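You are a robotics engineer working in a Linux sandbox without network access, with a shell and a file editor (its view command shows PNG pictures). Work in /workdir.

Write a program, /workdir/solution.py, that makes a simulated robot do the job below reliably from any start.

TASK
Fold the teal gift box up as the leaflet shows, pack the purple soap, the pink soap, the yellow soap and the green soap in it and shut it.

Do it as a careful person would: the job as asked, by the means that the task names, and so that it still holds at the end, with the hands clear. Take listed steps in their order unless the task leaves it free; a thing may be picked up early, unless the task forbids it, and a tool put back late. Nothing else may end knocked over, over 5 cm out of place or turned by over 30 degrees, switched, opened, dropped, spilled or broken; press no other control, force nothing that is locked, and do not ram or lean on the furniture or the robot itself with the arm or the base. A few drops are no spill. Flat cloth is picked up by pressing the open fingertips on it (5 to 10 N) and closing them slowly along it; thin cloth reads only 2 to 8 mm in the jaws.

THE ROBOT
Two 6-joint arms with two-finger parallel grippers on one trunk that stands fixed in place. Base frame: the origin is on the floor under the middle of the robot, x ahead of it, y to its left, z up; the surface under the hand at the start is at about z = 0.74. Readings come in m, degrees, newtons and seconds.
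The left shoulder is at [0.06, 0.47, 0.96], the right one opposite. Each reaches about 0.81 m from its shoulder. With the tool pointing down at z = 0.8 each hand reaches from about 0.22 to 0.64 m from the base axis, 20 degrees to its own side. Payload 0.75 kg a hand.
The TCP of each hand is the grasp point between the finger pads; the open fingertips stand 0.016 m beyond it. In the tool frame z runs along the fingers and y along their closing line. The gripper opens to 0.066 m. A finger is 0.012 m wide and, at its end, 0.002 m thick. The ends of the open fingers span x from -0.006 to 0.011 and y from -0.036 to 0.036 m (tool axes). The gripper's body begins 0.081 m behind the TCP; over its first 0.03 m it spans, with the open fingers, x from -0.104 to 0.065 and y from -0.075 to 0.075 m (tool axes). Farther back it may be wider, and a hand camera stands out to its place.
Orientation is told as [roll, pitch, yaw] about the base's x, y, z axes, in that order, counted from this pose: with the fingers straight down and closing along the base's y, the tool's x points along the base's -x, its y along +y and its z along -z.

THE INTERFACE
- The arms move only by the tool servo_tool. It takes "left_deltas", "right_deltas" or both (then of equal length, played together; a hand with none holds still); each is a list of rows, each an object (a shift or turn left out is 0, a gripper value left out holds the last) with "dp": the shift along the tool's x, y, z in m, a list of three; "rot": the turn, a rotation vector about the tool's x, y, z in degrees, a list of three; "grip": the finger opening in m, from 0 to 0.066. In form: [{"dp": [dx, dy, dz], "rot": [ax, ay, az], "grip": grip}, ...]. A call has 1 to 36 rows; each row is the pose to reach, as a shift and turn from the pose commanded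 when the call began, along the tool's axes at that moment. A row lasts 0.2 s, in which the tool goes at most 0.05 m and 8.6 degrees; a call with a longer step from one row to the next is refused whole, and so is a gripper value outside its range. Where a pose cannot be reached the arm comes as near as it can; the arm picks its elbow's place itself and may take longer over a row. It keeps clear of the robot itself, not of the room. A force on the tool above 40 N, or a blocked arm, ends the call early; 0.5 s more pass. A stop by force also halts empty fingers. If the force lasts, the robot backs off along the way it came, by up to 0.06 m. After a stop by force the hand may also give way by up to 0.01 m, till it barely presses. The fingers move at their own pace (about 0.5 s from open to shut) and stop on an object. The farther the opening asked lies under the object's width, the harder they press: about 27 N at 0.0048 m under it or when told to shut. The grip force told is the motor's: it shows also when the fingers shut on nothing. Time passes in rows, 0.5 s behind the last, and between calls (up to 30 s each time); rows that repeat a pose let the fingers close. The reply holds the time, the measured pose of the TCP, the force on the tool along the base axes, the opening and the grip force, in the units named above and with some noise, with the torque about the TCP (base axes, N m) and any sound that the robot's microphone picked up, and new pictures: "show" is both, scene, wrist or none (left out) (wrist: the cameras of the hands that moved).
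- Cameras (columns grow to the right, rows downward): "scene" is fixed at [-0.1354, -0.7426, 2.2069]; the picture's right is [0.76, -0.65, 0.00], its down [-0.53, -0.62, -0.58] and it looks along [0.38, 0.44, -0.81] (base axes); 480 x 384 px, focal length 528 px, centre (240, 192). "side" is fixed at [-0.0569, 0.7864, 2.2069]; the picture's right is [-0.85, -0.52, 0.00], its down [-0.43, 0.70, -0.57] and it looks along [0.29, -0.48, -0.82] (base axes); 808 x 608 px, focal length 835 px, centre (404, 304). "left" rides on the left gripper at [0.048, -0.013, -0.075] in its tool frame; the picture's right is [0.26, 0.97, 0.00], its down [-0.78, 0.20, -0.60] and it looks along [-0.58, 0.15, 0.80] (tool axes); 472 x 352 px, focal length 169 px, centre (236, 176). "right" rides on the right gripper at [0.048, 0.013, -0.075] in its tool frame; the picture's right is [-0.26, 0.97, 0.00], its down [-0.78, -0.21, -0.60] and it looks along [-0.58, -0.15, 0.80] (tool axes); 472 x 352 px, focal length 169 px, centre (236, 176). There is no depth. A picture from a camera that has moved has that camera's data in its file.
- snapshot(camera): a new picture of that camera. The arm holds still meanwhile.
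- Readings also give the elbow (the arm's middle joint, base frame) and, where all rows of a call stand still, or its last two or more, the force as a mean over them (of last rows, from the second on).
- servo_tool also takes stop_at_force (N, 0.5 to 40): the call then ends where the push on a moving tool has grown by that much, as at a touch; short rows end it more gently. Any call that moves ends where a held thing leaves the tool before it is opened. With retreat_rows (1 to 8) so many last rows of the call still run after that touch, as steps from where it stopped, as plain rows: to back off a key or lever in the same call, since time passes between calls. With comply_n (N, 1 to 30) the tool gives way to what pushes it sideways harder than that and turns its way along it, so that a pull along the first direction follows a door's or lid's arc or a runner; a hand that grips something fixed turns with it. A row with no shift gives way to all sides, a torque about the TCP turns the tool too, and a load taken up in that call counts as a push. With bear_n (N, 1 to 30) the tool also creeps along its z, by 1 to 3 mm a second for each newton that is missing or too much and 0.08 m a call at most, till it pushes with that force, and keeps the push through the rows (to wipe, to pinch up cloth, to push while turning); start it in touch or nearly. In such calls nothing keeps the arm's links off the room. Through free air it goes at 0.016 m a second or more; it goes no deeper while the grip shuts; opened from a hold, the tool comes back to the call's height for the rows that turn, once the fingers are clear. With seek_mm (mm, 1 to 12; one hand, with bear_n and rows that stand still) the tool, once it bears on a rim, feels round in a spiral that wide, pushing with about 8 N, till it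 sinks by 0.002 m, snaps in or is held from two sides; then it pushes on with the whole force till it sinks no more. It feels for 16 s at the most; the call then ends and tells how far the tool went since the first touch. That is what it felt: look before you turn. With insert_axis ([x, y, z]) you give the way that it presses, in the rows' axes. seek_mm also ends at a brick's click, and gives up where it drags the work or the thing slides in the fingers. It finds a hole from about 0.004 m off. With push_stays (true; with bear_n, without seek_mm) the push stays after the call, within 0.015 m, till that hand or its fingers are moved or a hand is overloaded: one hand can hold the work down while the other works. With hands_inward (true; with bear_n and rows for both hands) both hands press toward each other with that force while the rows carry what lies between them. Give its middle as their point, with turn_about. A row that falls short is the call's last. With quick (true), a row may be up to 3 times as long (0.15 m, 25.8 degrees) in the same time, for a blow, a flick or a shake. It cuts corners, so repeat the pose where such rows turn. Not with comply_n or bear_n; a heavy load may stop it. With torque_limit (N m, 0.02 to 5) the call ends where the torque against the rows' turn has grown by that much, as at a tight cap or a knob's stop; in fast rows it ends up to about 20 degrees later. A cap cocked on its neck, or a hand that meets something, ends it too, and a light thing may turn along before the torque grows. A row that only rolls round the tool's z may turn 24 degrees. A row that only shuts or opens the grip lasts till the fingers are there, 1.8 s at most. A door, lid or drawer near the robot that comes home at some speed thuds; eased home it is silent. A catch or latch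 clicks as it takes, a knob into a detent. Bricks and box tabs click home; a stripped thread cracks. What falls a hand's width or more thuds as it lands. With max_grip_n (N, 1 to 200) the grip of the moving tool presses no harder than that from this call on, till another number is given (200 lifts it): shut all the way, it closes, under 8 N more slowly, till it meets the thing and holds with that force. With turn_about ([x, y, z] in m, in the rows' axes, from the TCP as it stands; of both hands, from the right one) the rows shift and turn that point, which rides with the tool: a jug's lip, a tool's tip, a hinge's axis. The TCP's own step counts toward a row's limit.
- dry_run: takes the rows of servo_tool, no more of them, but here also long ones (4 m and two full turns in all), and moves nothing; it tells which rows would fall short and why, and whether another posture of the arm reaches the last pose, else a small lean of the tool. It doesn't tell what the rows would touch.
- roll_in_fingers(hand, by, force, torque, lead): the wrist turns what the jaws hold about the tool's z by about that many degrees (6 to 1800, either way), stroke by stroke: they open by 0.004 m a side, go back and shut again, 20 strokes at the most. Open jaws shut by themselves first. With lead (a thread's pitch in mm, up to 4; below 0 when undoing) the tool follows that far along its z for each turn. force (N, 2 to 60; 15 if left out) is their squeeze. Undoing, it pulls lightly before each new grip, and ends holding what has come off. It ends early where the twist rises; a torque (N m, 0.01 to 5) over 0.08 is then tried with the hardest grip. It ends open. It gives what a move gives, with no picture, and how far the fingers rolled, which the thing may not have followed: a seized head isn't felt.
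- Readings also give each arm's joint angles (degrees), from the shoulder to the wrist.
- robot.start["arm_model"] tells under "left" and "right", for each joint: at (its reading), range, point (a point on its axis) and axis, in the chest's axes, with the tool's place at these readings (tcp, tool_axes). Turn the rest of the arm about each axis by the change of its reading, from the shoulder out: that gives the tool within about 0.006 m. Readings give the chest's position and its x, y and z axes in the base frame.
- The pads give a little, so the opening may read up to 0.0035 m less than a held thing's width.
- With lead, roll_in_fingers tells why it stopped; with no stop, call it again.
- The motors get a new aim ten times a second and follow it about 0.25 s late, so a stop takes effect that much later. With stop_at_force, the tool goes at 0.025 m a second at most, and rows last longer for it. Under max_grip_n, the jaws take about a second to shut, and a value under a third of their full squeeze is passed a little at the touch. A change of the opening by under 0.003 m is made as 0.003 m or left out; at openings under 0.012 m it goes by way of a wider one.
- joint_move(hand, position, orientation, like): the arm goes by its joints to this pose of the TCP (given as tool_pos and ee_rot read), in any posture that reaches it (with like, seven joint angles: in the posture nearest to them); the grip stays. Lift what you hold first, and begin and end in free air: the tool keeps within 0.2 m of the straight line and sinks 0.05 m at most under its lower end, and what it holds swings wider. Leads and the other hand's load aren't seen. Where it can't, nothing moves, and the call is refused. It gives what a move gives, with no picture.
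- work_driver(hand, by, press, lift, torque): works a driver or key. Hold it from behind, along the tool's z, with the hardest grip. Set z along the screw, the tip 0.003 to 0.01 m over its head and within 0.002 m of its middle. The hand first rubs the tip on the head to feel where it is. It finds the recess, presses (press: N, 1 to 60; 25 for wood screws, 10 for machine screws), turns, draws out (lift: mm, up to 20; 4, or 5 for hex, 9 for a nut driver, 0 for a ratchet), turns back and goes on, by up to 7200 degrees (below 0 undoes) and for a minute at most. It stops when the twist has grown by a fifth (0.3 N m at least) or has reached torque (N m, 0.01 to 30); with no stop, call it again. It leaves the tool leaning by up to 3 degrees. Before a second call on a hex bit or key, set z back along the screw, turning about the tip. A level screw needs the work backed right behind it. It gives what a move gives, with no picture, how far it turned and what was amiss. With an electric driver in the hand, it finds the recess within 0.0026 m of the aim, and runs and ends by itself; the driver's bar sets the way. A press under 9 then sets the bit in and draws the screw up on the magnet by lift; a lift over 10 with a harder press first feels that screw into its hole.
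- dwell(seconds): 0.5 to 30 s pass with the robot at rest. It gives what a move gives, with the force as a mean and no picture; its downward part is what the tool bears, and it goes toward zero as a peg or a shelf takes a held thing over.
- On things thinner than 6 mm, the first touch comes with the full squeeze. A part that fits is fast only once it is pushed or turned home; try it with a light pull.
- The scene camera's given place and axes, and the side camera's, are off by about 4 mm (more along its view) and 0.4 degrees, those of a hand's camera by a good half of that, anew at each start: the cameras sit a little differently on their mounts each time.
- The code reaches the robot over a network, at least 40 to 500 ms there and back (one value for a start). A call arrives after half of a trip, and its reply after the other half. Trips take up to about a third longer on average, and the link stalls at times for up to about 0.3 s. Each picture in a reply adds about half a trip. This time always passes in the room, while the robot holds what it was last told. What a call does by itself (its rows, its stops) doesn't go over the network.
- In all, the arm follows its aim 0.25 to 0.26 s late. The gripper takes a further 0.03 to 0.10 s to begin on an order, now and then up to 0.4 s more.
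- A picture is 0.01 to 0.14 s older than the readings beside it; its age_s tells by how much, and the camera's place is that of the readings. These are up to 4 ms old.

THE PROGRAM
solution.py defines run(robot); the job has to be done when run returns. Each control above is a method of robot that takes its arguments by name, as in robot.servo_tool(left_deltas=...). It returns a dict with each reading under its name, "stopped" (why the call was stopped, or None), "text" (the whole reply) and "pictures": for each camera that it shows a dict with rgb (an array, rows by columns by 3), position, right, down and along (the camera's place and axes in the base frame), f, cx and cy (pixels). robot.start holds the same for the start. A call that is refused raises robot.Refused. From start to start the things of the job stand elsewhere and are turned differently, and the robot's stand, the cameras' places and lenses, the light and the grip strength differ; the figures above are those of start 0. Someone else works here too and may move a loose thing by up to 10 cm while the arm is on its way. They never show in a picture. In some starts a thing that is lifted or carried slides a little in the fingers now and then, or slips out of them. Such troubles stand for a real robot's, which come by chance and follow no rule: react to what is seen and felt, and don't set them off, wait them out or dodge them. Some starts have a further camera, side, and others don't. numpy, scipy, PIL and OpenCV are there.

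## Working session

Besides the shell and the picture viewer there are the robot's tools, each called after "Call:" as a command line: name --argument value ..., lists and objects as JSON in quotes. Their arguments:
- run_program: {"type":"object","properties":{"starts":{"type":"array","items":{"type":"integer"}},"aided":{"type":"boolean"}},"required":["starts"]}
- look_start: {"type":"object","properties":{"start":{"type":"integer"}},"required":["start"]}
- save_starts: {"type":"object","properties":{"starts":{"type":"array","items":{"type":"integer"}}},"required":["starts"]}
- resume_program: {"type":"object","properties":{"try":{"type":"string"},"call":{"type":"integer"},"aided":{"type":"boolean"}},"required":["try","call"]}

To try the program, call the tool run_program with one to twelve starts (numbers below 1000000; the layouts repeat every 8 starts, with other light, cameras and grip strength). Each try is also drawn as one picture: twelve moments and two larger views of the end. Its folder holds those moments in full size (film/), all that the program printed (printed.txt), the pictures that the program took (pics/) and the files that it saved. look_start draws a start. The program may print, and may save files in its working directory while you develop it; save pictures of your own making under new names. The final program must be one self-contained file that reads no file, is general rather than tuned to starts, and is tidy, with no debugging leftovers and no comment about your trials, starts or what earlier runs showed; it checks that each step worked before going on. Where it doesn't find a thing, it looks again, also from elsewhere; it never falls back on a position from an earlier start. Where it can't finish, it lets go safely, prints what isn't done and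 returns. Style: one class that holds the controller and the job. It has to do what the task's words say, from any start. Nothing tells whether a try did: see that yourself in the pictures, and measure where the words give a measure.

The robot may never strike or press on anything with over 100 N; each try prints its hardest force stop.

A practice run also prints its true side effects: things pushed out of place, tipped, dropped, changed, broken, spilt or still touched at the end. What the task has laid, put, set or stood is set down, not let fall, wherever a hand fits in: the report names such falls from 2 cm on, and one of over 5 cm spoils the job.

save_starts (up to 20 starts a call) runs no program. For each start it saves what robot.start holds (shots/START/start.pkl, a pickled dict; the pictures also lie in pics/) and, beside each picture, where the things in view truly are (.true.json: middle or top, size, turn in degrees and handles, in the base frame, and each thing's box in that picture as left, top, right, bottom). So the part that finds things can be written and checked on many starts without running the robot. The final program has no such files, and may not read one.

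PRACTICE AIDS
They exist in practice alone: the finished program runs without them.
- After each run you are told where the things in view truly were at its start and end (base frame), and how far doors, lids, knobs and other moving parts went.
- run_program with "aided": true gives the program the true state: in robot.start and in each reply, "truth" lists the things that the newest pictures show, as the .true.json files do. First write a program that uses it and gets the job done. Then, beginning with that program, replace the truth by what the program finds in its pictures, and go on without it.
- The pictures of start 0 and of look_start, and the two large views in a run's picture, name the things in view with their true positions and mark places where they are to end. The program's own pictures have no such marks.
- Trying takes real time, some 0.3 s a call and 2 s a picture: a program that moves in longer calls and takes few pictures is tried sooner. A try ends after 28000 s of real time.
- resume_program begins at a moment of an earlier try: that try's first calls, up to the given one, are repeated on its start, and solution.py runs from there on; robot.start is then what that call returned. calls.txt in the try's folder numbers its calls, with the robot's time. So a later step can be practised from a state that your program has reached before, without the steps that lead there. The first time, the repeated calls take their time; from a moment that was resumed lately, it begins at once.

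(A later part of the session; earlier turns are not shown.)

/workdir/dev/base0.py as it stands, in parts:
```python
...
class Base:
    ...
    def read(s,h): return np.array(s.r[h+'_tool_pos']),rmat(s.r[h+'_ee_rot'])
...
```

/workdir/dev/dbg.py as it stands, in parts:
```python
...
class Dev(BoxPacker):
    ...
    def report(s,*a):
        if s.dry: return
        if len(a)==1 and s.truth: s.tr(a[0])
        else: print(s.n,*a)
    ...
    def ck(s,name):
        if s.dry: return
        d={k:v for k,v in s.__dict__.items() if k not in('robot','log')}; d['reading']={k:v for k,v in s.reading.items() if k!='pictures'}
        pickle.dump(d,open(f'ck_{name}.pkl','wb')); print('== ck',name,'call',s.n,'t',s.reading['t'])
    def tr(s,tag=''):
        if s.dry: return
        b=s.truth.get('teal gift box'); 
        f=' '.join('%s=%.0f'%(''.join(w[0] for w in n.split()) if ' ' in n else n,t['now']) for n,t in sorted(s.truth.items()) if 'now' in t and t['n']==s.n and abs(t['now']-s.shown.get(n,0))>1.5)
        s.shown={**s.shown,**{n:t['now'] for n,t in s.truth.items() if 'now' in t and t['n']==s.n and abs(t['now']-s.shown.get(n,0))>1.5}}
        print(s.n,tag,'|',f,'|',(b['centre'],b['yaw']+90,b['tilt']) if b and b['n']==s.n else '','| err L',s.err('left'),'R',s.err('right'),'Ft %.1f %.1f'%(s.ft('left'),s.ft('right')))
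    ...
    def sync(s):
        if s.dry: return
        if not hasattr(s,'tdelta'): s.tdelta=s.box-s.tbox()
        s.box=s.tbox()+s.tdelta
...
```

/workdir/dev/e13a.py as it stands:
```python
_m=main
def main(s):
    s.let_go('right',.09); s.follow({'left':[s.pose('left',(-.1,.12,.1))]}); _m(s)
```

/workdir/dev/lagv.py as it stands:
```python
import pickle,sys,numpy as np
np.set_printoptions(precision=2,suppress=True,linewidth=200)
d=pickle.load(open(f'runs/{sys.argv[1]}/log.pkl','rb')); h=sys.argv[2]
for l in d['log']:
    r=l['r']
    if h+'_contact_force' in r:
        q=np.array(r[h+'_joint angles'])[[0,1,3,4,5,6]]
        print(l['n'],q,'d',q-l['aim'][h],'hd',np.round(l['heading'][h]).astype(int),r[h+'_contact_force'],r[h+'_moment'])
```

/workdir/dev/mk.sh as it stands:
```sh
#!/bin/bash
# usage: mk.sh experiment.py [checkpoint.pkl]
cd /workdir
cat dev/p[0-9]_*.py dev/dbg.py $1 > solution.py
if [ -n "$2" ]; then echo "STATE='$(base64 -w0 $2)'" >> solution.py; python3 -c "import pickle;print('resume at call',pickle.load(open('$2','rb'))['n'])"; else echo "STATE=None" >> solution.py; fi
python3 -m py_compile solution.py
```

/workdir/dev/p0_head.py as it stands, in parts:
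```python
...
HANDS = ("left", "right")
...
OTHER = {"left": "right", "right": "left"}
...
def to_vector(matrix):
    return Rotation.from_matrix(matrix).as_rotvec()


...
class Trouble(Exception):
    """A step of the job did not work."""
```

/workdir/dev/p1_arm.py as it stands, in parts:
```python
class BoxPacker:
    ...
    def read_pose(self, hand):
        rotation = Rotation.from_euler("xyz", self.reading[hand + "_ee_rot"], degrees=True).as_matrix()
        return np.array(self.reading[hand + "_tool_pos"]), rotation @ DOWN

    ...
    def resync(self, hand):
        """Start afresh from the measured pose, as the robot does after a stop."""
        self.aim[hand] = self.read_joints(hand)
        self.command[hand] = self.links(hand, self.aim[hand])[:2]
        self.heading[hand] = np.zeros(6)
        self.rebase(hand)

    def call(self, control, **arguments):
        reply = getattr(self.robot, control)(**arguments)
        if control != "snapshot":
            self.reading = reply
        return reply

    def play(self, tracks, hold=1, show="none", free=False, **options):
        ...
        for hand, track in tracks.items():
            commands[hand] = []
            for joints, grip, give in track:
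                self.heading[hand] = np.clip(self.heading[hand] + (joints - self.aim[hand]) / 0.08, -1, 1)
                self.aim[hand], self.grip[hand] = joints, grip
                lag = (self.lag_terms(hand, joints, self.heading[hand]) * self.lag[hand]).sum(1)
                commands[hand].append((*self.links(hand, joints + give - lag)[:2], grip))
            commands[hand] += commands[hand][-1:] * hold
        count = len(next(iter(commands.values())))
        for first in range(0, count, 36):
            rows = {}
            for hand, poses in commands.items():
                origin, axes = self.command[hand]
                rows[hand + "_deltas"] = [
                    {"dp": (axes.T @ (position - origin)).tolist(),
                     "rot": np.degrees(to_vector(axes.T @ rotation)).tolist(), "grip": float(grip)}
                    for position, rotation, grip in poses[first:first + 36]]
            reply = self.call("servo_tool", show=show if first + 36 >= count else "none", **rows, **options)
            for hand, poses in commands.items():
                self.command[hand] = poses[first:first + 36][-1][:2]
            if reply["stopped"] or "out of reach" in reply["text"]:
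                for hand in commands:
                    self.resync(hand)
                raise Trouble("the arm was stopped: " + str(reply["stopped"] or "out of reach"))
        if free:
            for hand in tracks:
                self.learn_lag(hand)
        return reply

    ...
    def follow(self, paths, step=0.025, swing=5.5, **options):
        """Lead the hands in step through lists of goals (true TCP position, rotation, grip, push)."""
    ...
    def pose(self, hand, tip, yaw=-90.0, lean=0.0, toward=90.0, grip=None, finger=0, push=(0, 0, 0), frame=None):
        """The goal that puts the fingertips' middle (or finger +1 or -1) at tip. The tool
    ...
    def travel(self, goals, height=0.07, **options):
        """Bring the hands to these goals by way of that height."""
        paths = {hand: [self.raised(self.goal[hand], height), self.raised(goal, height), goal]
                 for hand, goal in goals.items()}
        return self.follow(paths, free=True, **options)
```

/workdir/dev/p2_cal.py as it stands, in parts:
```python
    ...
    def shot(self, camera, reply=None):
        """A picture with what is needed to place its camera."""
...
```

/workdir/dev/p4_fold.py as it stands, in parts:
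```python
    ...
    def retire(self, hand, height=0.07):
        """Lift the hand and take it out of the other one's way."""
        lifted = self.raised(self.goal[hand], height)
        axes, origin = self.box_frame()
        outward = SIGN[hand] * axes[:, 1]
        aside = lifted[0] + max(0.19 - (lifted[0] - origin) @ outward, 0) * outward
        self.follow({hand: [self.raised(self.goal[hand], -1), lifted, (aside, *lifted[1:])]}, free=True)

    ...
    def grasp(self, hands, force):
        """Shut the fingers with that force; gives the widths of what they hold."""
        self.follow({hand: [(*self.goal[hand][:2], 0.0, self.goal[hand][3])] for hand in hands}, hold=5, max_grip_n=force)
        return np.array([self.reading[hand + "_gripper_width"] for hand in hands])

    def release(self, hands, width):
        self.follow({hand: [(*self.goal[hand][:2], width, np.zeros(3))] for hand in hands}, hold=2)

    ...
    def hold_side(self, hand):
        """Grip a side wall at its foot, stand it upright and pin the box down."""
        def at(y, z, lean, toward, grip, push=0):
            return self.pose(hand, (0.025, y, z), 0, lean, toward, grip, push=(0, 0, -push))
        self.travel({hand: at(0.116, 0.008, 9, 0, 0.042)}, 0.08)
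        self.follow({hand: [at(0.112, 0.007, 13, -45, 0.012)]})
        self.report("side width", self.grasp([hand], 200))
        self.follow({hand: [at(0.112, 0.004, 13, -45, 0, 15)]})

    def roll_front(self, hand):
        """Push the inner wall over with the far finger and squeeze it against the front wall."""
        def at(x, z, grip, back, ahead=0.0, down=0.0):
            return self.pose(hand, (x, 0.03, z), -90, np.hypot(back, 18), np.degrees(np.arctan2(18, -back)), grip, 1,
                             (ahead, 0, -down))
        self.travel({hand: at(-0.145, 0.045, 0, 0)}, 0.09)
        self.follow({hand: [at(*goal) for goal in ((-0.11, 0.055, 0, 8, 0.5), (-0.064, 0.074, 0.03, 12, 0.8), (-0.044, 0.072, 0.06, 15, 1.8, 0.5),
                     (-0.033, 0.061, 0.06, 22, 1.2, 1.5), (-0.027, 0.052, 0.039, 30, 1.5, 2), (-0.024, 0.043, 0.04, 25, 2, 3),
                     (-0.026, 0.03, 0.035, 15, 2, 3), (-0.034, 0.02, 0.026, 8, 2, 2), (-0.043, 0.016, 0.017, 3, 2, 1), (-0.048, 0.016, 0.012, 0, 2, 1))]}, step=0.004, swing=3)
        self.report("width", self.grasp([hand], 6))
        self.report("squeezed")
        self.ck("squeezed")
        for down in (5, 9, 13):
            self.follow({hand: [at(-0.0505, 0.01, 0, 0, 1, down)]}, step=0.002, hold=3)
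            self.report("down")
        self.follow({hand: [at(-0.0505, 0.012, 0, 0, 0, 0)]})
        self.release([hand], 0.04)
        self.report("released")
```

```bash
cd /workdir; python3 - <<'E'
p='/workdir/dev/p4_fold.py'; t=open(p).read()
i=t.index('        self.report("width", self.grasp([hand], 6))')
t=t[:i]+'''        self.report("width", self.grasp([hand], 200))
        self.follow({hand: [at(-0.0545, 0.016, 0, 0)]})
        self.report("squeezed")

    def press_top(self, hand):
        def at(z, down=0):
            return self.pose(hand, (-0.0545, 0.07, z), 0, 20, grip=0, push=(0, 0, -down))
        self.follow({hand: [(*self.goal[hand][:3], np.zeros(3))]})
        self.release([hand], 0.03)
        self.travel({hand: at(0.055)})
        self.report("width", self.grasp([OTHER[hand]], 6))
        self.ck("squeezed")
        for down in (3, 8, 13):
            self.follow({hand: [at(0.044, down)]}, step=0.003, hold=3, max_grip_n=200)
            self.report("down")
        self.report("width", self.grasp([OTHER[hand]], 200))
        self.report("pressed")
        self.release([OTHER[hand]], 0.04)
        self.report("released")
'''
t=t.replace("(x, 0.03, z), -90","(x, 0.045, z), -90")
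open(p,'w').write(t)
E
cat > dev/e13.py <<'E'
def main(s):
    s.roll_front('left'); s.folds.update(top=60,inner=120,front=90); s.press_top('right'); s.retire('right'); s.retire('left');  s.sync(); s.tr('after')
    s.ck('rolled'); s.shot('left'); s.shot('right')
E
dev/mk.sh "dev/e13.py" runs/033_start5/ck_held.pkl; python3 dev/dry.py
```

```text
resume at call 99
  !! call 100 travel roll_front {'left stand': 8}
  !! call 101 roll_front main {'left body/inner': 11}
dry: calls 117 time 45
```

Call:
resume_program --try "033_start5" --call 99 --aided true

```text
start 5: the program ran to its end; ended at 409 s after 18 calls; force stops 0; side effects: none; picture: runs/034_start5/film.png
truly, at the start (base frame, m): teal gift box middle [0.403, 0.03, 0.741], turned -87.0 degrees; purple soap middle [0.4, 0.305, 0.749], turned -98.0 degrees; teal gift box inside top [0.404, 0.03, 0.743], turned -87.0 degrees; pink soap middle [0.583, 0.272, 0.749], turned -66.0 degrees; yellow soap middle [0.308, -0.215, 0.749], turned -73.0 degrees; green soap middle [0.587, -0.198, 0.749], turned -85.0 degrees; teal gift box right front ear middle [0.329, -0.106, 0.741], turned to 0.0 degrees (shut 90.0, open 0.0); teal gift box right side middle [0.41, -0.102, 0.741], turned to 0.0 degrees (shut 90.0, open 0.0); teal gift box left side middle [0.395, 0.162, 0.741], turned to 0.0 degrees (shut 90.0, open 0.0); teal gift box left front ear middle [0.314, 0.157, 0.741], turned to 0.0 degrees (shut 90.0, open 0.0); teal gift box front wall middle [0.323, 0.025, 0.741], turned to -0.0 degrees (shut 90.0, open 0.0); teal gift box wall top middle [0.299, 0.024, 0.741], turned to -0.0 degrees (shut 90.0, open 0.0); teal gift box left back ear middle [0.474, 0.166, 0.741], turned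 to 0.0 degrees (shut 90.0, open 0.0); teal gift box right back ear middle [0.489, -0.097, 0.741], turned to 0.0 degrees (shut 90.0, open 0.0); teal gift box inner wall middle [0.276, 0.023, 0.741], turned to -0.0 degrees (shut 90.0, open 0.0); teal gift box back wall middle [0.482, 0.034, 0.741], turned to -0.0 degrees (shut 90.0, open 0.0)
truly, at the end (base frame, m): teal gift box middle [0.394, 0.011, 0.742], turned -89.0 degrees; purple soap middle [0.4, 0.305, 0.749], turned -98.0 degrees; teal gift box inside top [0.395, 0.011, 0.743], turned -89.0 degrees; pink soap middle [0.583, 0.272, 0.749], turned -66.0 degrees; yellow soap middle [0.358, -0.292, 0.749], turned -89.0 degrees; green soap middle [0.587, -0.198, 0.749], turned -85.0 degrees; teal gift box left front ear middle [0.334, 0.102, 0.767], turned to 83.8 degrees (shut 90.0, open 0.0); teal gift box left side middle [0.392, 0.127, 0.762], turned to 76.3 degrees (shut 90.0, open 0.0); teal gift box right front ear middle [0.336, -0.082, 0.768], turned to 83.4 degrees (shut 90.0, open 0.0); teal gift box right side middle [0.395, -0.106, 0.761], turned to 74.8 degrees (shut 90.0, open 0.0); teal gift box left back ear middle [0.45, 0.105, 0.767], turned to 85.6 degrees (shut 90.0, open 0.0); teal gift box right back ear middle [0.452, -0.083, 0.767], turned to 85.7 degrees (shut 90.0, open 0.0); teal gift box inner wall middle [0.327, 0.01, 0.789], turned to 72.7 degrees (shut 90.0, open 0.0); teal gift box wall top middle [0.309, 0.01, 0.778], turned to 31.0 degrees (shut 90.0, open 0.0); teal gift box front wall middle [0.322, 0.01, 0.758], turned to 52.4 degrees (shut 90.0, open 0.0); teal gift box left lid wing middle [0.549, 0.135, 0.742], turned to 0.4 degrees (shut 90.0, open 0.0)
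truly, parts that move: teal gift box right front ear turns from 90 (shut) to 0 (open) degrees: 0 at the start, 0 to 90.3 on the way, 83.4 at the end; teal gift box right side turns from 90 (shut) to 0 (open) degrees: 0 at the start, 0 to 92.3 on the way, 74.8 at the end; teal gift box left side turns from 90 (shut) to 0 (open) degrees: 0 at the start, 0 to 87.4 on the way, 76.3 at the end; teal gift box left front ear turns from 90 (shut) to 0 (open) degrees: 0 at the start, 0 to 95 on the way, 83.8 at the end; teal gift box front wall turns from 90 (shut) to 0 (open) degrees: -0 at the start, -0 to 90.8 on the way, 52.4 at the end; teal gift box wall top turns from 90 (shut) to 0 (open) degrees: -0 at the start, -0 to 55.5 on the way, 31 at the end; teal gift box left back ear turns from 90 (shut) to 0 (open) degrees: 0 at the start, 0 to 85.7 on the way, 85.6 at the end; teal gift box right back ear turns from 90 (shut) to 0 (open) degrees: 0 at the start, 0 to 85.8 on the way, 85.7 at the end
103 width [0.0174]
104 squeezed | front=90 inner=124 lbe=86 lfe=90 ls=86 top=35 | ([0.396, 0.006, 0.741], 0.0, 0) | err L [ 7 -6 17] R [6 0 2] Ft -0.4 -0.8
108 width [0.0081]
== ck squeezed call 108 t 390.0
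109 down | inner=122 ls=87 top=55 | ([0.397, 0.006, 0.742], 0.0, 0) | err L [ 5 -5 14] R [-1 -1  0] Ft -0.0 -0.1
110 down |  | ([0.397, 0.006, 0.742], 0.0, 0) | err L [ 5 -5 14] R [-1 -1  0] Ft -0.0 -0.1
111 down |  | ([0.397, 0.006, 0.742], 0.0, 0) | err L [ 5 -5 14] R [-3 -1 -2] Ft -0.0 0.2
112 width [0.0081]
112 pressed |  | ([0.397, 0.006, 0.742], 0.0, 0) | err L [ 5 -5 14] R [-2 -1 -2] Ft -0.0 0.2
113 released | inner=98 rs=86 top=38 | ([0.397, 0.006, 0.742], 0.0, 0) | err L [ 6 -5 14] R [-3 -1 -2] Ft -0.0 0.2
115 after | front=52 inner=73 lfe=84 ls=76 rfe=83 rs=75 top=31 | ([0.394, 0.011, 0.742], 1.0, 0) | err L [-1 -1  0] R [0 0 0] Ft 0.6 0.3
== ck rolled call 115 t 408.1
```

```bash
cd /workdir; python3 dev/lagv.py 034_start5 left | sed -n 1,16p | cut -c1-190; python3 - <<'E'
import pickle,numpy as np
np.set_printoptions(precision=2,suppress=True,linewidth=200)
d=pickle.load(open('runs/034_start5/ck_squeezed.pkl','rb')); print(d['lag']['left'].T); print(d['offset'])
E
```

```text
100 [ 62.   26.3 108.3  16.2  30.7 -41.6] d [ 0.11  0.13 -0.13 -0.57  0.04  0.54] hd [ 1  1  1  1 -1 -1] [1.1, -2.9, 4.9] [0.29, 0.13, -0.15]
101 [ 58.5  31.3 103.9 -23.4  19.9 -12.4] d [  6.92  -5.32   8.31 -43.09 -15.32  41.61] hd [-1  1 -1  1  1 -1] [-9.1, 6.6, 14.7] [-0.02, -0.39, -0.1]
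102 [ 50.9  35.2  94.6  19.4  35.2 -54.8] d [-0.68 -1.42 -0.99 -0.29 -0.02 -0.79] hd [-1  1 -1  1  1 -1] [-8.6, 8.8, 19.3] [-0.14, -0.34, -0.09]
103 [ 51.1  35.2  94.6  19.7  35.7 -54.9] d [-0.48 -1.42 -0.99  0.01  0.48 -0.89] hd [-1  1 -1  1  1 -1] [-6.9, 6.6, 21.2] [0.07, -0.15, -0.13]
104 [ 51.3  35.2  94.7  19.8  35.9 -54.6] d [-0.33 -1.38 -0.98  0.11  0.73 -0.62] hd [ 0  0  0  1  0 -1] [-4.4, 6.7, 17.7] [-0.08, -0.25, -0.1]
105 [ 51.4  35.4  94.7  19.8  35.9 -54.4] d [-0.23 -1.18 -0.98  0.11  0.73 -0.42] hd [ 0  0  0  1  0 -1] [-2.8, 4.0, 15.1] [0.14, -0.05, -0.15]
106 [ 51.5  35.4  94.9  19.8  35.6 -54.1] d [-0.13 -1.18 -0.78  0.11  0.43 -0.12] hd [ 0  0  0  1  0 -1] [1.9, -1.6, 14.3] [0.2, 0.29, -0.12]
107 [ 51.5  35.4  95.   19.8  35.5 -54. ] d [-0.13 -1.18 -0.68  0.11  0.33 -0.02] hd [ 0  0  0  1  0 -1] [0.8, -0.3, 13.3] [0.2, 0.29, -0.15]
108 [ 51.5  35.4  95.   19.8  35.4 -54. ] d [-0.13 -1.18 -0.68  0.11  0.23 -0.02] hd [ 0  0  0  1  0 -1] [1.0, -1.4, 12.8] [0.17, 0.29, -0.12]
109 [ 51.5  35.4  95.   19.8  35.4 -54. ] d [-0.13 -1.18 -0.68  0.11  0.23 -0.02] hd [ 0  0  0  1  0 -1] [0.5, -0.1, 13.4] [0.18, 0.34, -0.13]
110 [ 51.5  35.4  95.   19.8  35.4 -54. ] d [-0.13 -1.18 -0.68  0.11  0.23 -0.02] hd [ 0  0  0  1  0 -1] [0.7, -0.4, 12.5] [0.14, 0.27, -0.15]
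111 [ 51.5  35.4  95.   19.8  35.3 -53.9] d [-0.13 -1.18 -0.68  0.11  0.13  0.08] hd [ 0  0  0  1  0 -1] [0.6, 0.3, 13.2] [0.12, 0.25, -0.11]
112 [ 51.5  35.4  95.   19.7  35.3 -53.9] d [-0.13 -1.18 -0.68  0.01  0.13  0.08] hd [ 0  0  0  1  0 -1] [0.2, 1.4, 12.4] [0.1, 0.21, -0.08]
113 [ 51.5  35.4  95.   19.4  35.4 -53.8] d [-0.13 -1.18 -0.68 -0.29  0.23  0.18] hd [ 0  0  0  1  0 -1] [-1.7, 2.2, -0.5] [-0.21, -0.22, 0.14]
114 [ 51.4  35.4  94.9  19.3  35.4 -53.7] d [-0.23 -1.18 -0.78 -0.39  0.23  0.28] hd [ 0  0  0  1  0 -1] [-0.5, 1.7, 0.3] [-0.21, -0.2, 0.09]
115 [ 37.4  15.7 120.4  25.7  35.5 -73.2] d [ 0.09  0.    0.12  0.43 -0.1  -0.23] hd [-1 -1  1  1 -1 -1] [9.1, -8.3, -4.5] [0.14, 0.25, -0.14]
[[ 0.    0.15  0.01 -0.11  0.36  0.  ]
 [ 0.15  0.67  0.33  0.3   0.23  0.12]
 [ 0.06 -0.84 -0.21 -0.16  0.11  0.2 ]]
{'left': array([ 1.04,  0.47, -0.65, -0.53, -0.11,  1.72]), 'right': array([ 0.79,  0.24, -0.05, -3.84,  1.34, -3.61])}
```

```bash
cd /workdir; python3 - <<'E'
p='/workdir/dev/p4_fold.py'; t=open(p).read()
t=t.replace("at(0.112, 0.007, 13, -45, 0.012)","at(0.112, 0.007, 10, 17, 0.012)").replace("at(0.112, 0.004, 13, -45, 0, 15)","at(0.112, 0.004, 10, 17, 0, 15)")
t=t.replace("        self.follow({hand: [at(*goal) for goal in ((-0.11, 0.055","        for goal in ((-0.11, 0.055").replace("0.012, 0, 2, 1))]}, step=0.004, swing=3)","0.012, 0, 2, 1)):\n            self.follow({hand: [at(*goal)]}, step=0.004, swing=3)\n            self.report('roll')")
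open(p,'w').write(t)
E
cat > dev/e13.py <<'E'
def main(s):
    s.folds={'left side':76,'right side':76,'front':90,'top':20,'inner':20,**{h+e:86 for h in HANDS for e in(' front ear',' back ear')}}
    s.hold_side('right'); s.tr('held'); s.ck('held')
    s.roll_front('left'); s.folds.update(top=60,inner=120,front=90); s.press_top('right'); s.retire('right'); s.retire('left');  s.sync(); s.tr('after')
    s.ck('rolled'); s.shot('left'); s.shot('right')
E
dev/mk.sh "dev/e13.py dev/e13a.py" runs/028_start5/ck_front.pkl; python3 dev/dry.py
```

```text
resume at call 93
  !! call 100 travel roll_front {'left stand': 8}
  !! call 109 roll_front main {'left body/inner': 11}
dry: calls 125 time 75
```

Call:
resume_program --try "028_start5" --call 93 --aided true

```text
start 5: the program ran to its end; ended at 382 s after 15 calls; force stops 0; side effects: gift front is still touched; gift inner is still touched; gift right side is still touched; picture: runs/035_start5/film.png
truly, at the start (base frame, m): teal gift box middle [0.403, 0.03, 0.741], turned -87.0 degrees; purple soap middle [0.4, 0.305, 0.749], turned -98.0 degrees; teal gift box inside top [0.404, 0.03, 0.743], turned -87.0 degrees; pink soap middle [0.583, 0.272, 0.749], turned -66.0 degrees; yellow soap middle [0.308, -0.215, 0.749], turned -73.0 degrees; green soap middle [0.587, -0.198, 0.749], turned -85.0 degrees; teal gift box right front ear middle [0.329, -0.106, 0.741], turned to 0.0 degrees (shut 90.0, open 0.0); teal gift box right side middle [0.41, -0.102, 0.741], turned to 0.0 degrees (shut 90.0, open 0.0); teal gift box left side middle [0.395, 0.162, 0.741], turned to 0.0 degrees (shut 90.0, open 0.0); teal gift box left front ear middle [0.314, 0.157, 0.741], turned to 0.0 degrees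 (shut 90.0, open 0.0); teal gift box front wall middle [0.323, 0.025, 0.741], turned to -0.0 degrees (shut 90.0, open 0.0); teal gift box wall top middle [0.299, 0.024, 0.741], turned to -0.0 degrees (shut 90.0, open 0.0); teal gift box left back ear middle [0.474, 0.166, 0.741], turned to 0.0 degrees (shut 90.0, open 0.0); teal gift box right back ear middle [0.489, -0.097, 0.741], turned to 0.0 degrees (shut 90.0, open 0.0); teal gift box inner wall middle [0.276, 0.023, 0.741], turned to -0.0 degrees (shut 90.0, open 0.0); teal gift box back wall middle [0.482, 0.034, 0.741], turned to -0.0 degrees (shut 90.0, open 0.0)
truly, at the end (base frame, m): teal gift box middle [0.399, 0.004, 0.742], turned -92.0 degrees; purple soap middle [0.4, 0.305, 0.749], turned -98.0 degrees; teal gift box inside top [0.401, 0.004, 0.743], turned -92.0 degrees; pink soap middle [0.583, 0.272, 0.749], turned -66.0 degrees; yellow soap middle [0.358, -0.292, 0.749], turned -89.0 degrees; green soap middle [0.587, -0.198, 0.749], turned -85.0 degrees; teal gift box right side middle [0.395, -0.108, 0.762], turned to 87.3 degrees (shut 90.0, open 0.0); teal gift box right back ear middle [0.453, -0.087, 0.763], turned to 85.8 degrees (shut 90.0, open 0.0); teal gift box wall top middle [0.34, 0.006, 0.786], turned to 30.9 degrees (shut 90.0, open 0.0); teal gift box inner wall middle [0.358, 0.005, 0.776], turned to 97.3 degrees (shut 90.0, open 0.0); teal gift box front wall middle [0.339, 0.006, 0.762], turned to 88.4 degrees (shut 90.0, open 0.0); teal gift box left front ear middle [0.346, 0.095, 0.765], turned to 89.7 degrees (shut 90.0, open 0.0); teal gift box right front ear middle [0.34, -0.081, 0.763], turned to 89.4 degrees (shut 90.0, open 0.0); teal gift box left side middle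 [0.403, 0.118, 0.762], turned to 82.0 degrees (shut 90.0, open 0.0); teal gift box left back ear middle [0.46, 0.093, 0.765], turned to 85.7 degrees (shut 90.0, open 0.0); teal gift box back wall middle [0.479, 0.001, 0.742], turned to 0.0 degrees (shut 90.0, open 0.0)
truly, parts that move: teal gift box right front ear turns from 90 (shut) to 0 (open) degrees: 0 at the start, 0 to 122.9 on the way, 89.4 at the end; teal gift box right side turns from 90 (shut) to 0 (open) degrees: 0 at the start, 0 to 87.3 on the way, 87.3 at the end; teal gift box left side turns from 90 (shut) to 0 (open) degrees: 0 at the start, 0 to 82.1 on the way, 82 at the end; teal gift box left front ear turns from 90 (shut) to 0 (open) degrees: 0 at the start, 0 to 99.9 on the way, 89.7 at the end; teal gift box front wall turns from 90 (shut) to 0 (open) degrees: -0 at the start, -0 to 92.1 on the way, 88.4 at the end; teal gift box wall top turns from 90 (shut) to 0 (open) degrees: -0 at the start, -0 to 39.8 on the way, 30.9 at the end; teal gift box left back ear turns from 90 (shut) to 0 (open) degrees: 0 at the start, 0 to 85.7 on the way, 85.7 at the end; teal gift box right back ear turns from 90 (shut) to 0 (open) degrees: 0 at the start, 0 to 85.8 on the way, 85.8 at the end
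98 side width [0.0019]
99 held | front=43 lfe=86 ls=76 rbe=86 rfe=86 rs=87 | ([0.393, 0.005, 0.741], 0.0, 0) | err L [ 2 -1  2] R [ 0 -1  0] Ft -0.1 0.1
== ck held call 99 t 361.6
101 roll | front=54 | ([0.393, 0.005, 0.741], 0.0, 0) | err L [-4  0  4] R [ 1 -1  0] Ft 1.7 0.1
102 roll | front=83 inner=3 lfe=87 rfe=89 top=4 | ([0.396, 0.004, 0.742], -1.0, 0) | err L [ 0 -1  4] R [ 2 -1  0] Ft 1.2 -0.0
103 roll | front=91 inner=9 lfe=92 rfe=98 top=11 | ([0.397, 0.005, 0.741], -2.0, 0) | err L [2 0 2] R [ 2 -1  0] Ft 1.3 -0.0
104 roll | inner=12 lfe=98 rfe=110 top=34 | ([0.397, 0.005, 0.741], -2.0, 0) | err L [ 2 -1  4] R [ 2 -1  0] Ft 0.7 -0.0
105 roll | inner=22 lfe=100 rfe=119 top=40 | ([0.398, 0.004, 0.741], -2.0, 0) | err L [-2 -2  5] R [ 2 -2 -1] Ft 1.7 -0.1
106 roll | inner=55 lbe=86 ls=78 rfe=123 top=35 | ([0.398, 0.004, 0.741], -2.0, 0) | err L [-1 -3  6] R [ 2 -2 -1] Ft 2.5 -0.1
107 roll | inner=68 lfe=97 rfe=115 top=33 | ([0.398, 0.004, 0.741], -2.0, 0) | err L [ 6 -6 13] R [ 2 -2 -1] Ft 1.8 -0.1
  > 108 stopped in row 4 (left hand): the held thing left the tool; the commanded pose is now the measured one
           ~~^^^
  File "solution.py", line 829, in main
    s.roll_front('left'); s.folds.update(top=60,inner=120,front=90); s.press_top('right'); s.retire('right'); s.retire('left');  s.sync(); s.tr('after')
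    ~~~~~~~~~~~~^^^^^^^^
  File "solution.py", line 728, in roll_front
    self.follow({hand: [at(*goal)]}, step=0.004, swing=3)
    ~~~~~~~~~~~^^^^^^^^^^^^^^^^^^^^^^^^^^^^^^^^^^^^^^^^^^
  File "solution.py", line 314, in follow
    return self.play(tracks, **options)
           ~~~~~~~~~^^^^^^^^^^^^^^^^^^^
  File "solution.py", line 784, in play
    return super().play(tracks,**k)
           ~~~~~~~~~~~~^^^^^^^^^^^^
  File "solution.py", line 258, in play
    raise Trouble("the arm was stopped: " + str(reply["stopped"] or "out of reach"))
<run_path>.Trouble: the arm was stopped: stopped in row 4 (left hand): the held thing left the tool; the commanded pose is now the measured one
```

```bash
cd /workdir; python3 - <<'E'
p='/workdir/dev/p1_arm.py'; t=open(p).read()
i=t.index("        count = len(next(iter(commands.values())))"); j=t.index("        if free:")
t=t[:i]+'''        count, first = len(next(iter(commands.values()))), 0
        while first < count:
            rows = {}
            for hand, poses in commands.items():
                origin, axes = self.command[hand]
                rows[hand + "_deltas"] = [
                    {"dp": (axes.T @ (position - origin)).tolist(),
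                     "rot": np.degrees(to_vector(axes.T @ rotation)).tolist(), "grip": float(grip)}
                    for position, rotation, grip in poses[first:first + 36]]
            reply = self.call("servo_tool", show=show if first + 36 >= count else "none", **rows, **options)
            if reply["stopped"] and "left the tool" in reply["stopped"]:
                first += int(re.search(r"row (\\d+)", reply["stopped"]).group(1))
                first = min(first, count - 1)
                self.command.update({hand: self.read_pose(hand) for hand in commands})
            elif reply["stopped"] or "out of reach" in reply["text"]:
                for hand in commands:
                    self.resync(hand)
                raise Trouble("the arm was stopped: " + str(reply["stopped"] or "out of reach"))
            else:
                first = min(first + 36, count)
                self.command.update({hand: poses[first - 1][:2] for hand, poses in commands.items()})
'''+t[j:]
open(p,'w').write(t)
p='/workdir/dev/p0_head.py'; t=open(p).read()
t="import re\n\n"+t; open(p,'w').write(t)
p='/workdir/dev/p4_fold.py'; t=open(p).read()
t=t.replace("10, 17, 0","10, 8, 0")
i=t.index("        for goal in ((-0.11, 0.055"); j=t.index("    def press_top")
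t=t[:i]+'''        self.follow({hand: [at(*goal) for goal in (
            (-0.11, 0.055, 0, 8, 0.5), (-0.064, 0.074, 0.03, 12, 0.8), (-0.044, 0.072, 0.06, 15, 1.8, 0.5),
            (-0.031, 0.062, 0.06, 22, 1.2, 1.5), (-0.024, 0.052, 0.042, 28, 1.5, 3))]}, step=0.004, swing=3)
        for goal in ((-0.021, 0.043, 0.043, 22, 2, 5), (-0.023, 0.031, 0.038, 12, 1.5, 7), (-0.031, 0.02, 0.029, 6, 1, 9),
                     (-0.04, 0.014, 0.02, 2, 1, 9), (-0.047, 0.012, 0.013, 0, 1, 8)):
            self.follow({hand: [at(*goal)]}, step=0.003, swing=3)
            self.report("roll")
        self.report("width", self.grasp([hand], 200))
        self.report("squeezed")

'''+t[j:]
t=t.replace('''        self.report("width", self.grasp([OTHER[hand]], 6))
''','''        self.release([OTHER[hand]], 0.014)
''').replace("for down in (3, 8, 13)","for down in (5, 15)")
open(p,'w').write(t)
E
dev/mk.sh "dev/e13.py dev/e13a.py" runs/028_start5/ck_front.pkl; python3 dev/dry.py
```

```text
resume at call 93
  !! call 100 travel roll_front {'left stand': 8}
  !! call 105 roll_front main {'left body/inner': 10}
  !! call 106 roll_front main {'left body/inner': 8}
dry: calls 119 time 68
```

Call:
resume_program --try "028_start5" --call 93 --aided true

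```text
start 5: the program ran to its end; ended at 415 s after 28 calls; force stops 0; side effects: gift front is still touched; gift inner is still touched; picture: runs/036_start5/film.png
truly, at the start (base frame, m): teal gift box middle [0.403, 0.03, 0.741], turned -87.0 degrees; purple soap middle [0.4, 0.305, 0.749], turned -98.0 degrees; teal gift box inside top [0.404, 0.03, 0.743], turned -87.0 degrees; pink soap middle [0.583, 0.272, 0.749], turned -66.0 degrees; yellow soap middle [0.308, -0.215, 0.749], turned -73.0 degrees; green soap middle [0.587, -0.198, 0.749], turned -85.0 degrees; teal gift box right front ear middle [0.329, -0.106, 0.741], turned to 0.0 degrees (shut 90.0, open 0.0); teal gift box right side middle [0.41, -0.102, 0.741], turned to 0.0 degrees (shut 90.0, open 0.0); teal gift box left side middle [0.395, 0.162, 0.741], turned to 0.0 degrees (shut 90.0, open 0.0); teal gift box left front ear middle [0.314, 0.157, 0.741], turned to 0.0 degrees (shut 90.0, open 0.0); teal gift box front wall middle [0.323, 0.025, 0.741], turned to -0.0 degrees (shut 90.0, open 0.0); teal gift box wall top middle [0.299, 0.024, 0.741], turned to -0.0 degrees (shut 90.0, open 0.0); teal gift box left back ear middle [0.474, 0.166, 0.741], turned to 0.0 degrees (shut 90.0, open 0.0); teal gift box right back ear middle [0.489, -0.097, 0.741], turned to 0.0 degrees (shut 90.0, open 0.0); teal gift box inner wall middle [0.276, 0.023, 0.741], turned to -0.0 degrees (shut 90.0, open 0.0); teal gift box back wall middle [0.482, 0.034, 0.741], turned to -0.0 degrees (shut 90.0, open 0.0)
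truly, at the end (base frame, m): teal gift box middle [0.381, 0.152, 0.788], turned -83.0 degrees; purple soap middle [0.4, 0.305, 0.749], turned -98.0 degrees; pink soap middle [0.583, 0.272, 0.749], turned -66.0 degrees; yellow soap middle [0.358, -0.292, 0.749], turned -89.0 degrees; green soap middle [0.587, -0.198, 0.749], turned -85.0 degrees; teal gift box left front ear middle [0.318, 0.231, 0.824], turned to 87.7 degrees (shut 90.0, open 0.0); teal gift box inner wall middle [0.342, 0.144, 0.834], turned to 83.5 degrees (shut 90.0, open 0.0); teal gift box front wall middle [0.322, 0.143, 0.816], turned to 79.0 degrees (shut 90.0, open 0.0); teal gift box wall top middle [0.323, 0.142, 0.84], turned to 35.2 degrees (shut 90.0, open 0.0); teal gift box left side middle [0.371, 0.263, 0.816], turned to 84.2 degrees (shut 90.0, open 0.0); teal gift box left back ear middle [0.431, 0.247, 0.809], turned to 85.4 degrees (shut 90.0, open 0.0); teal gift box back wall middle [0.46, 0.161, 0.778], turned to -0.0 degrees (shut 90.0, open 0.0); teal gift box right front ear middle [0.338, 0.056, 0.813], turned to 87.7 degrees (shut 90.0, open 0.0); teal gift box right side middle [0.397, 0.038, 0.802], turned to 84.2 degrees (shut 90.0, open 0.0); teal gift box right back ear middle [0.451, 0.068, 0.798], turned to 85.6 degrees (shut 90.0, open 0.0); teal gift box lid middle [0.533, 0.17, 0.769], turned to 0.6 degrees (shut 90.0, open 0.0)
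truly, parts that move: teal gift box right front ear turns from 90 (shut) to 0 (open) degrees: 0 at the start, 0 to 117 on the way, 87.7 at the end; teal gift box right side turns from 90 (shut) to 0 (open) degrees: 0 at the start, 0 to 88.7 on the way, 84.2 at the end; teal gift box left side turns from 90 (shut) to 0 (open) degrees: 0 at the start, 0 to 87.4 on the way, 84.2 at the end; teal gift box left front ear turns from 90 (shut) to 0 (open) degrees: 0 at the start, 0 to 98.8 on the way, 87.7 at the end; teal gift box front wall turns from 90 (shut) to 0 (open) degrees: -0 at the start, -0 to 91.9 on the way, 79 at the end; teal gift box wall top turns from 90 (shut) to 0 (open) degrees: -0 at the start, -0 to 59.1 on the way, 35.2 at the end; teal gift box left back ear turns from 90 (shut) to 0 (open) degrees: 0 at the start, 0 to 85.7 on the way, 85.4 at the end; teal gift box right back ear turns from 90 (shut) to 0 (open) degrees: 0 at the start, 0 to 85.8 on the way, 85.6 at the end
98 side width [0.0019]
99 held | front=43 lfe=86 ls=76 rbe=86 rfe=86 rs=89 | ([0.393, 0.007, 0.741], 0.0, 0) | err L [ 2 -1  2] R [2 1 3] Ft -0.2 0.2
== ck held call 99 t 361.6
102 roll | front=92 inner=59 lbe=86 lfe=98 ls=78 rfe=117 top=33 | ([0.398, 0.006, 0.741], -1.0, 0) | err L [ 0 -2  5] R [5 0 2] Ft 2.3 -0.1
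103 roll | inner=88 lfe=94 ls=80 rfe=102 top=26 | ([0.398, 0.006, 0.741], -1.0, 0) | err L [ 4 -3  6] R [5 0 2] Ft 1.4 -0.1
104 roll | front=89 inner=106 lfe=89 ls=82 rfe=89 top=30 | ([0.398, 0.006, 0.741], -1.0, 0) | err L [ 7 -2  8] R [5 0 2] Ft 0.4 -0.1
105 roll | inner=114 ls=84 top=37 | ([0.398, 0.006, 0.741], -1.0, 0) | err L [10  0  6] R [5 0 3] Ft -0.1 -0.1
  > 106 stopped in row 3 (left hand): the held thing left the tool; the commanded pose is now the measured one
  > 107 stopped in row 1 (left hand): the held thing left the tool; the commanded pose is now the measured one
108 roll | front=90 inner=121 ls=87 top=49 | ([0.397, 0.006, 0.742], 0.0, 0) | err L [7 1 1] R [5 0 3] Ft 0.1 -0.1
109 width [0.0081]
109 squeezed | top=58 | ([0.397, 0.006, 0.742], -1.0, 0) | err L [ 5  2 -1] R [5 0 3] Ft 0.3 -0.0
== ck squeezed call 113 t 397.1
114 down | inner=120 top=51 | ([0.394, 0.006, 0.742], 1.0, 0) | err L [ 3  1 -1] R [ 3  4 16] Ft -0.4 0.1
115 down |  | ([0.394, 0.006, 0.742], 1.0, 0) | err L [ 3  1 -1] R [-1 -4  3] Ft -0.4 0.0
116 width [0.0081]
116 pressed | inner=121 top=58 | ([0.396, 0.006, 0.742], 1.0, 1) | err L [ 3  1 -1] R [-2 -4  3] Ft -0.3 0.0
117 released | front=83 inner=89 ls=85 rs=85 top=36 | ([0.391, 0.01, 0.742], 7.0, 0) | err L [ 3  1 -1] R [-3 -4  3] Ft -0.4 0.2
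119 after | front=79 inner=84 rfe=88 | ([0.381, 0.151, 0.789], 7.0, 8) | err L [ 0  0 -1] R [ 5  4 19] Ft 0.3 -0.1
== ck rolled call 119 t 413.5
```

```bash
cd /workdir && ls && ls dev runs
```

```text
__pycache__
dev
pics
runs
shots
solution.py
start0
dev:
base0.py
calan.py
calfit.py
dbg.py
dry.py
e1.py
e10.py
e11.py
e12.py
e13.py
e13a.py
e14.py
e2.py
e3.py
e4.py
e5.py
e6.py
e7.py
e8.py
e8a.py
e9.py
fing.py
fingba.py
geo.py
kin.py
lagv.py
mk.sh
model.py
p0_head.py
p1_arm.py
p2_cal.py
p3_job.py
p4_fold.py
q.py
stiff.py
stiff2.py
stiff3.py
topv.py

runs:
002_start2
003_start5
004_start5
005_start5
006_start5
007_start5
008_start5
009_start5
010_start5
011_start5
012_start5
013_start5
014_start5
015_start5
016_start5
017_start5
018_start5
019_start5
020_start5
021_start5
022_start5
023_start5
024_start5
025_start5
026_start5
027_start5
028_start5
029_start5
030_start5
031_start5
032_start5
033_start5
034_start5
035_start5
036_start5
```

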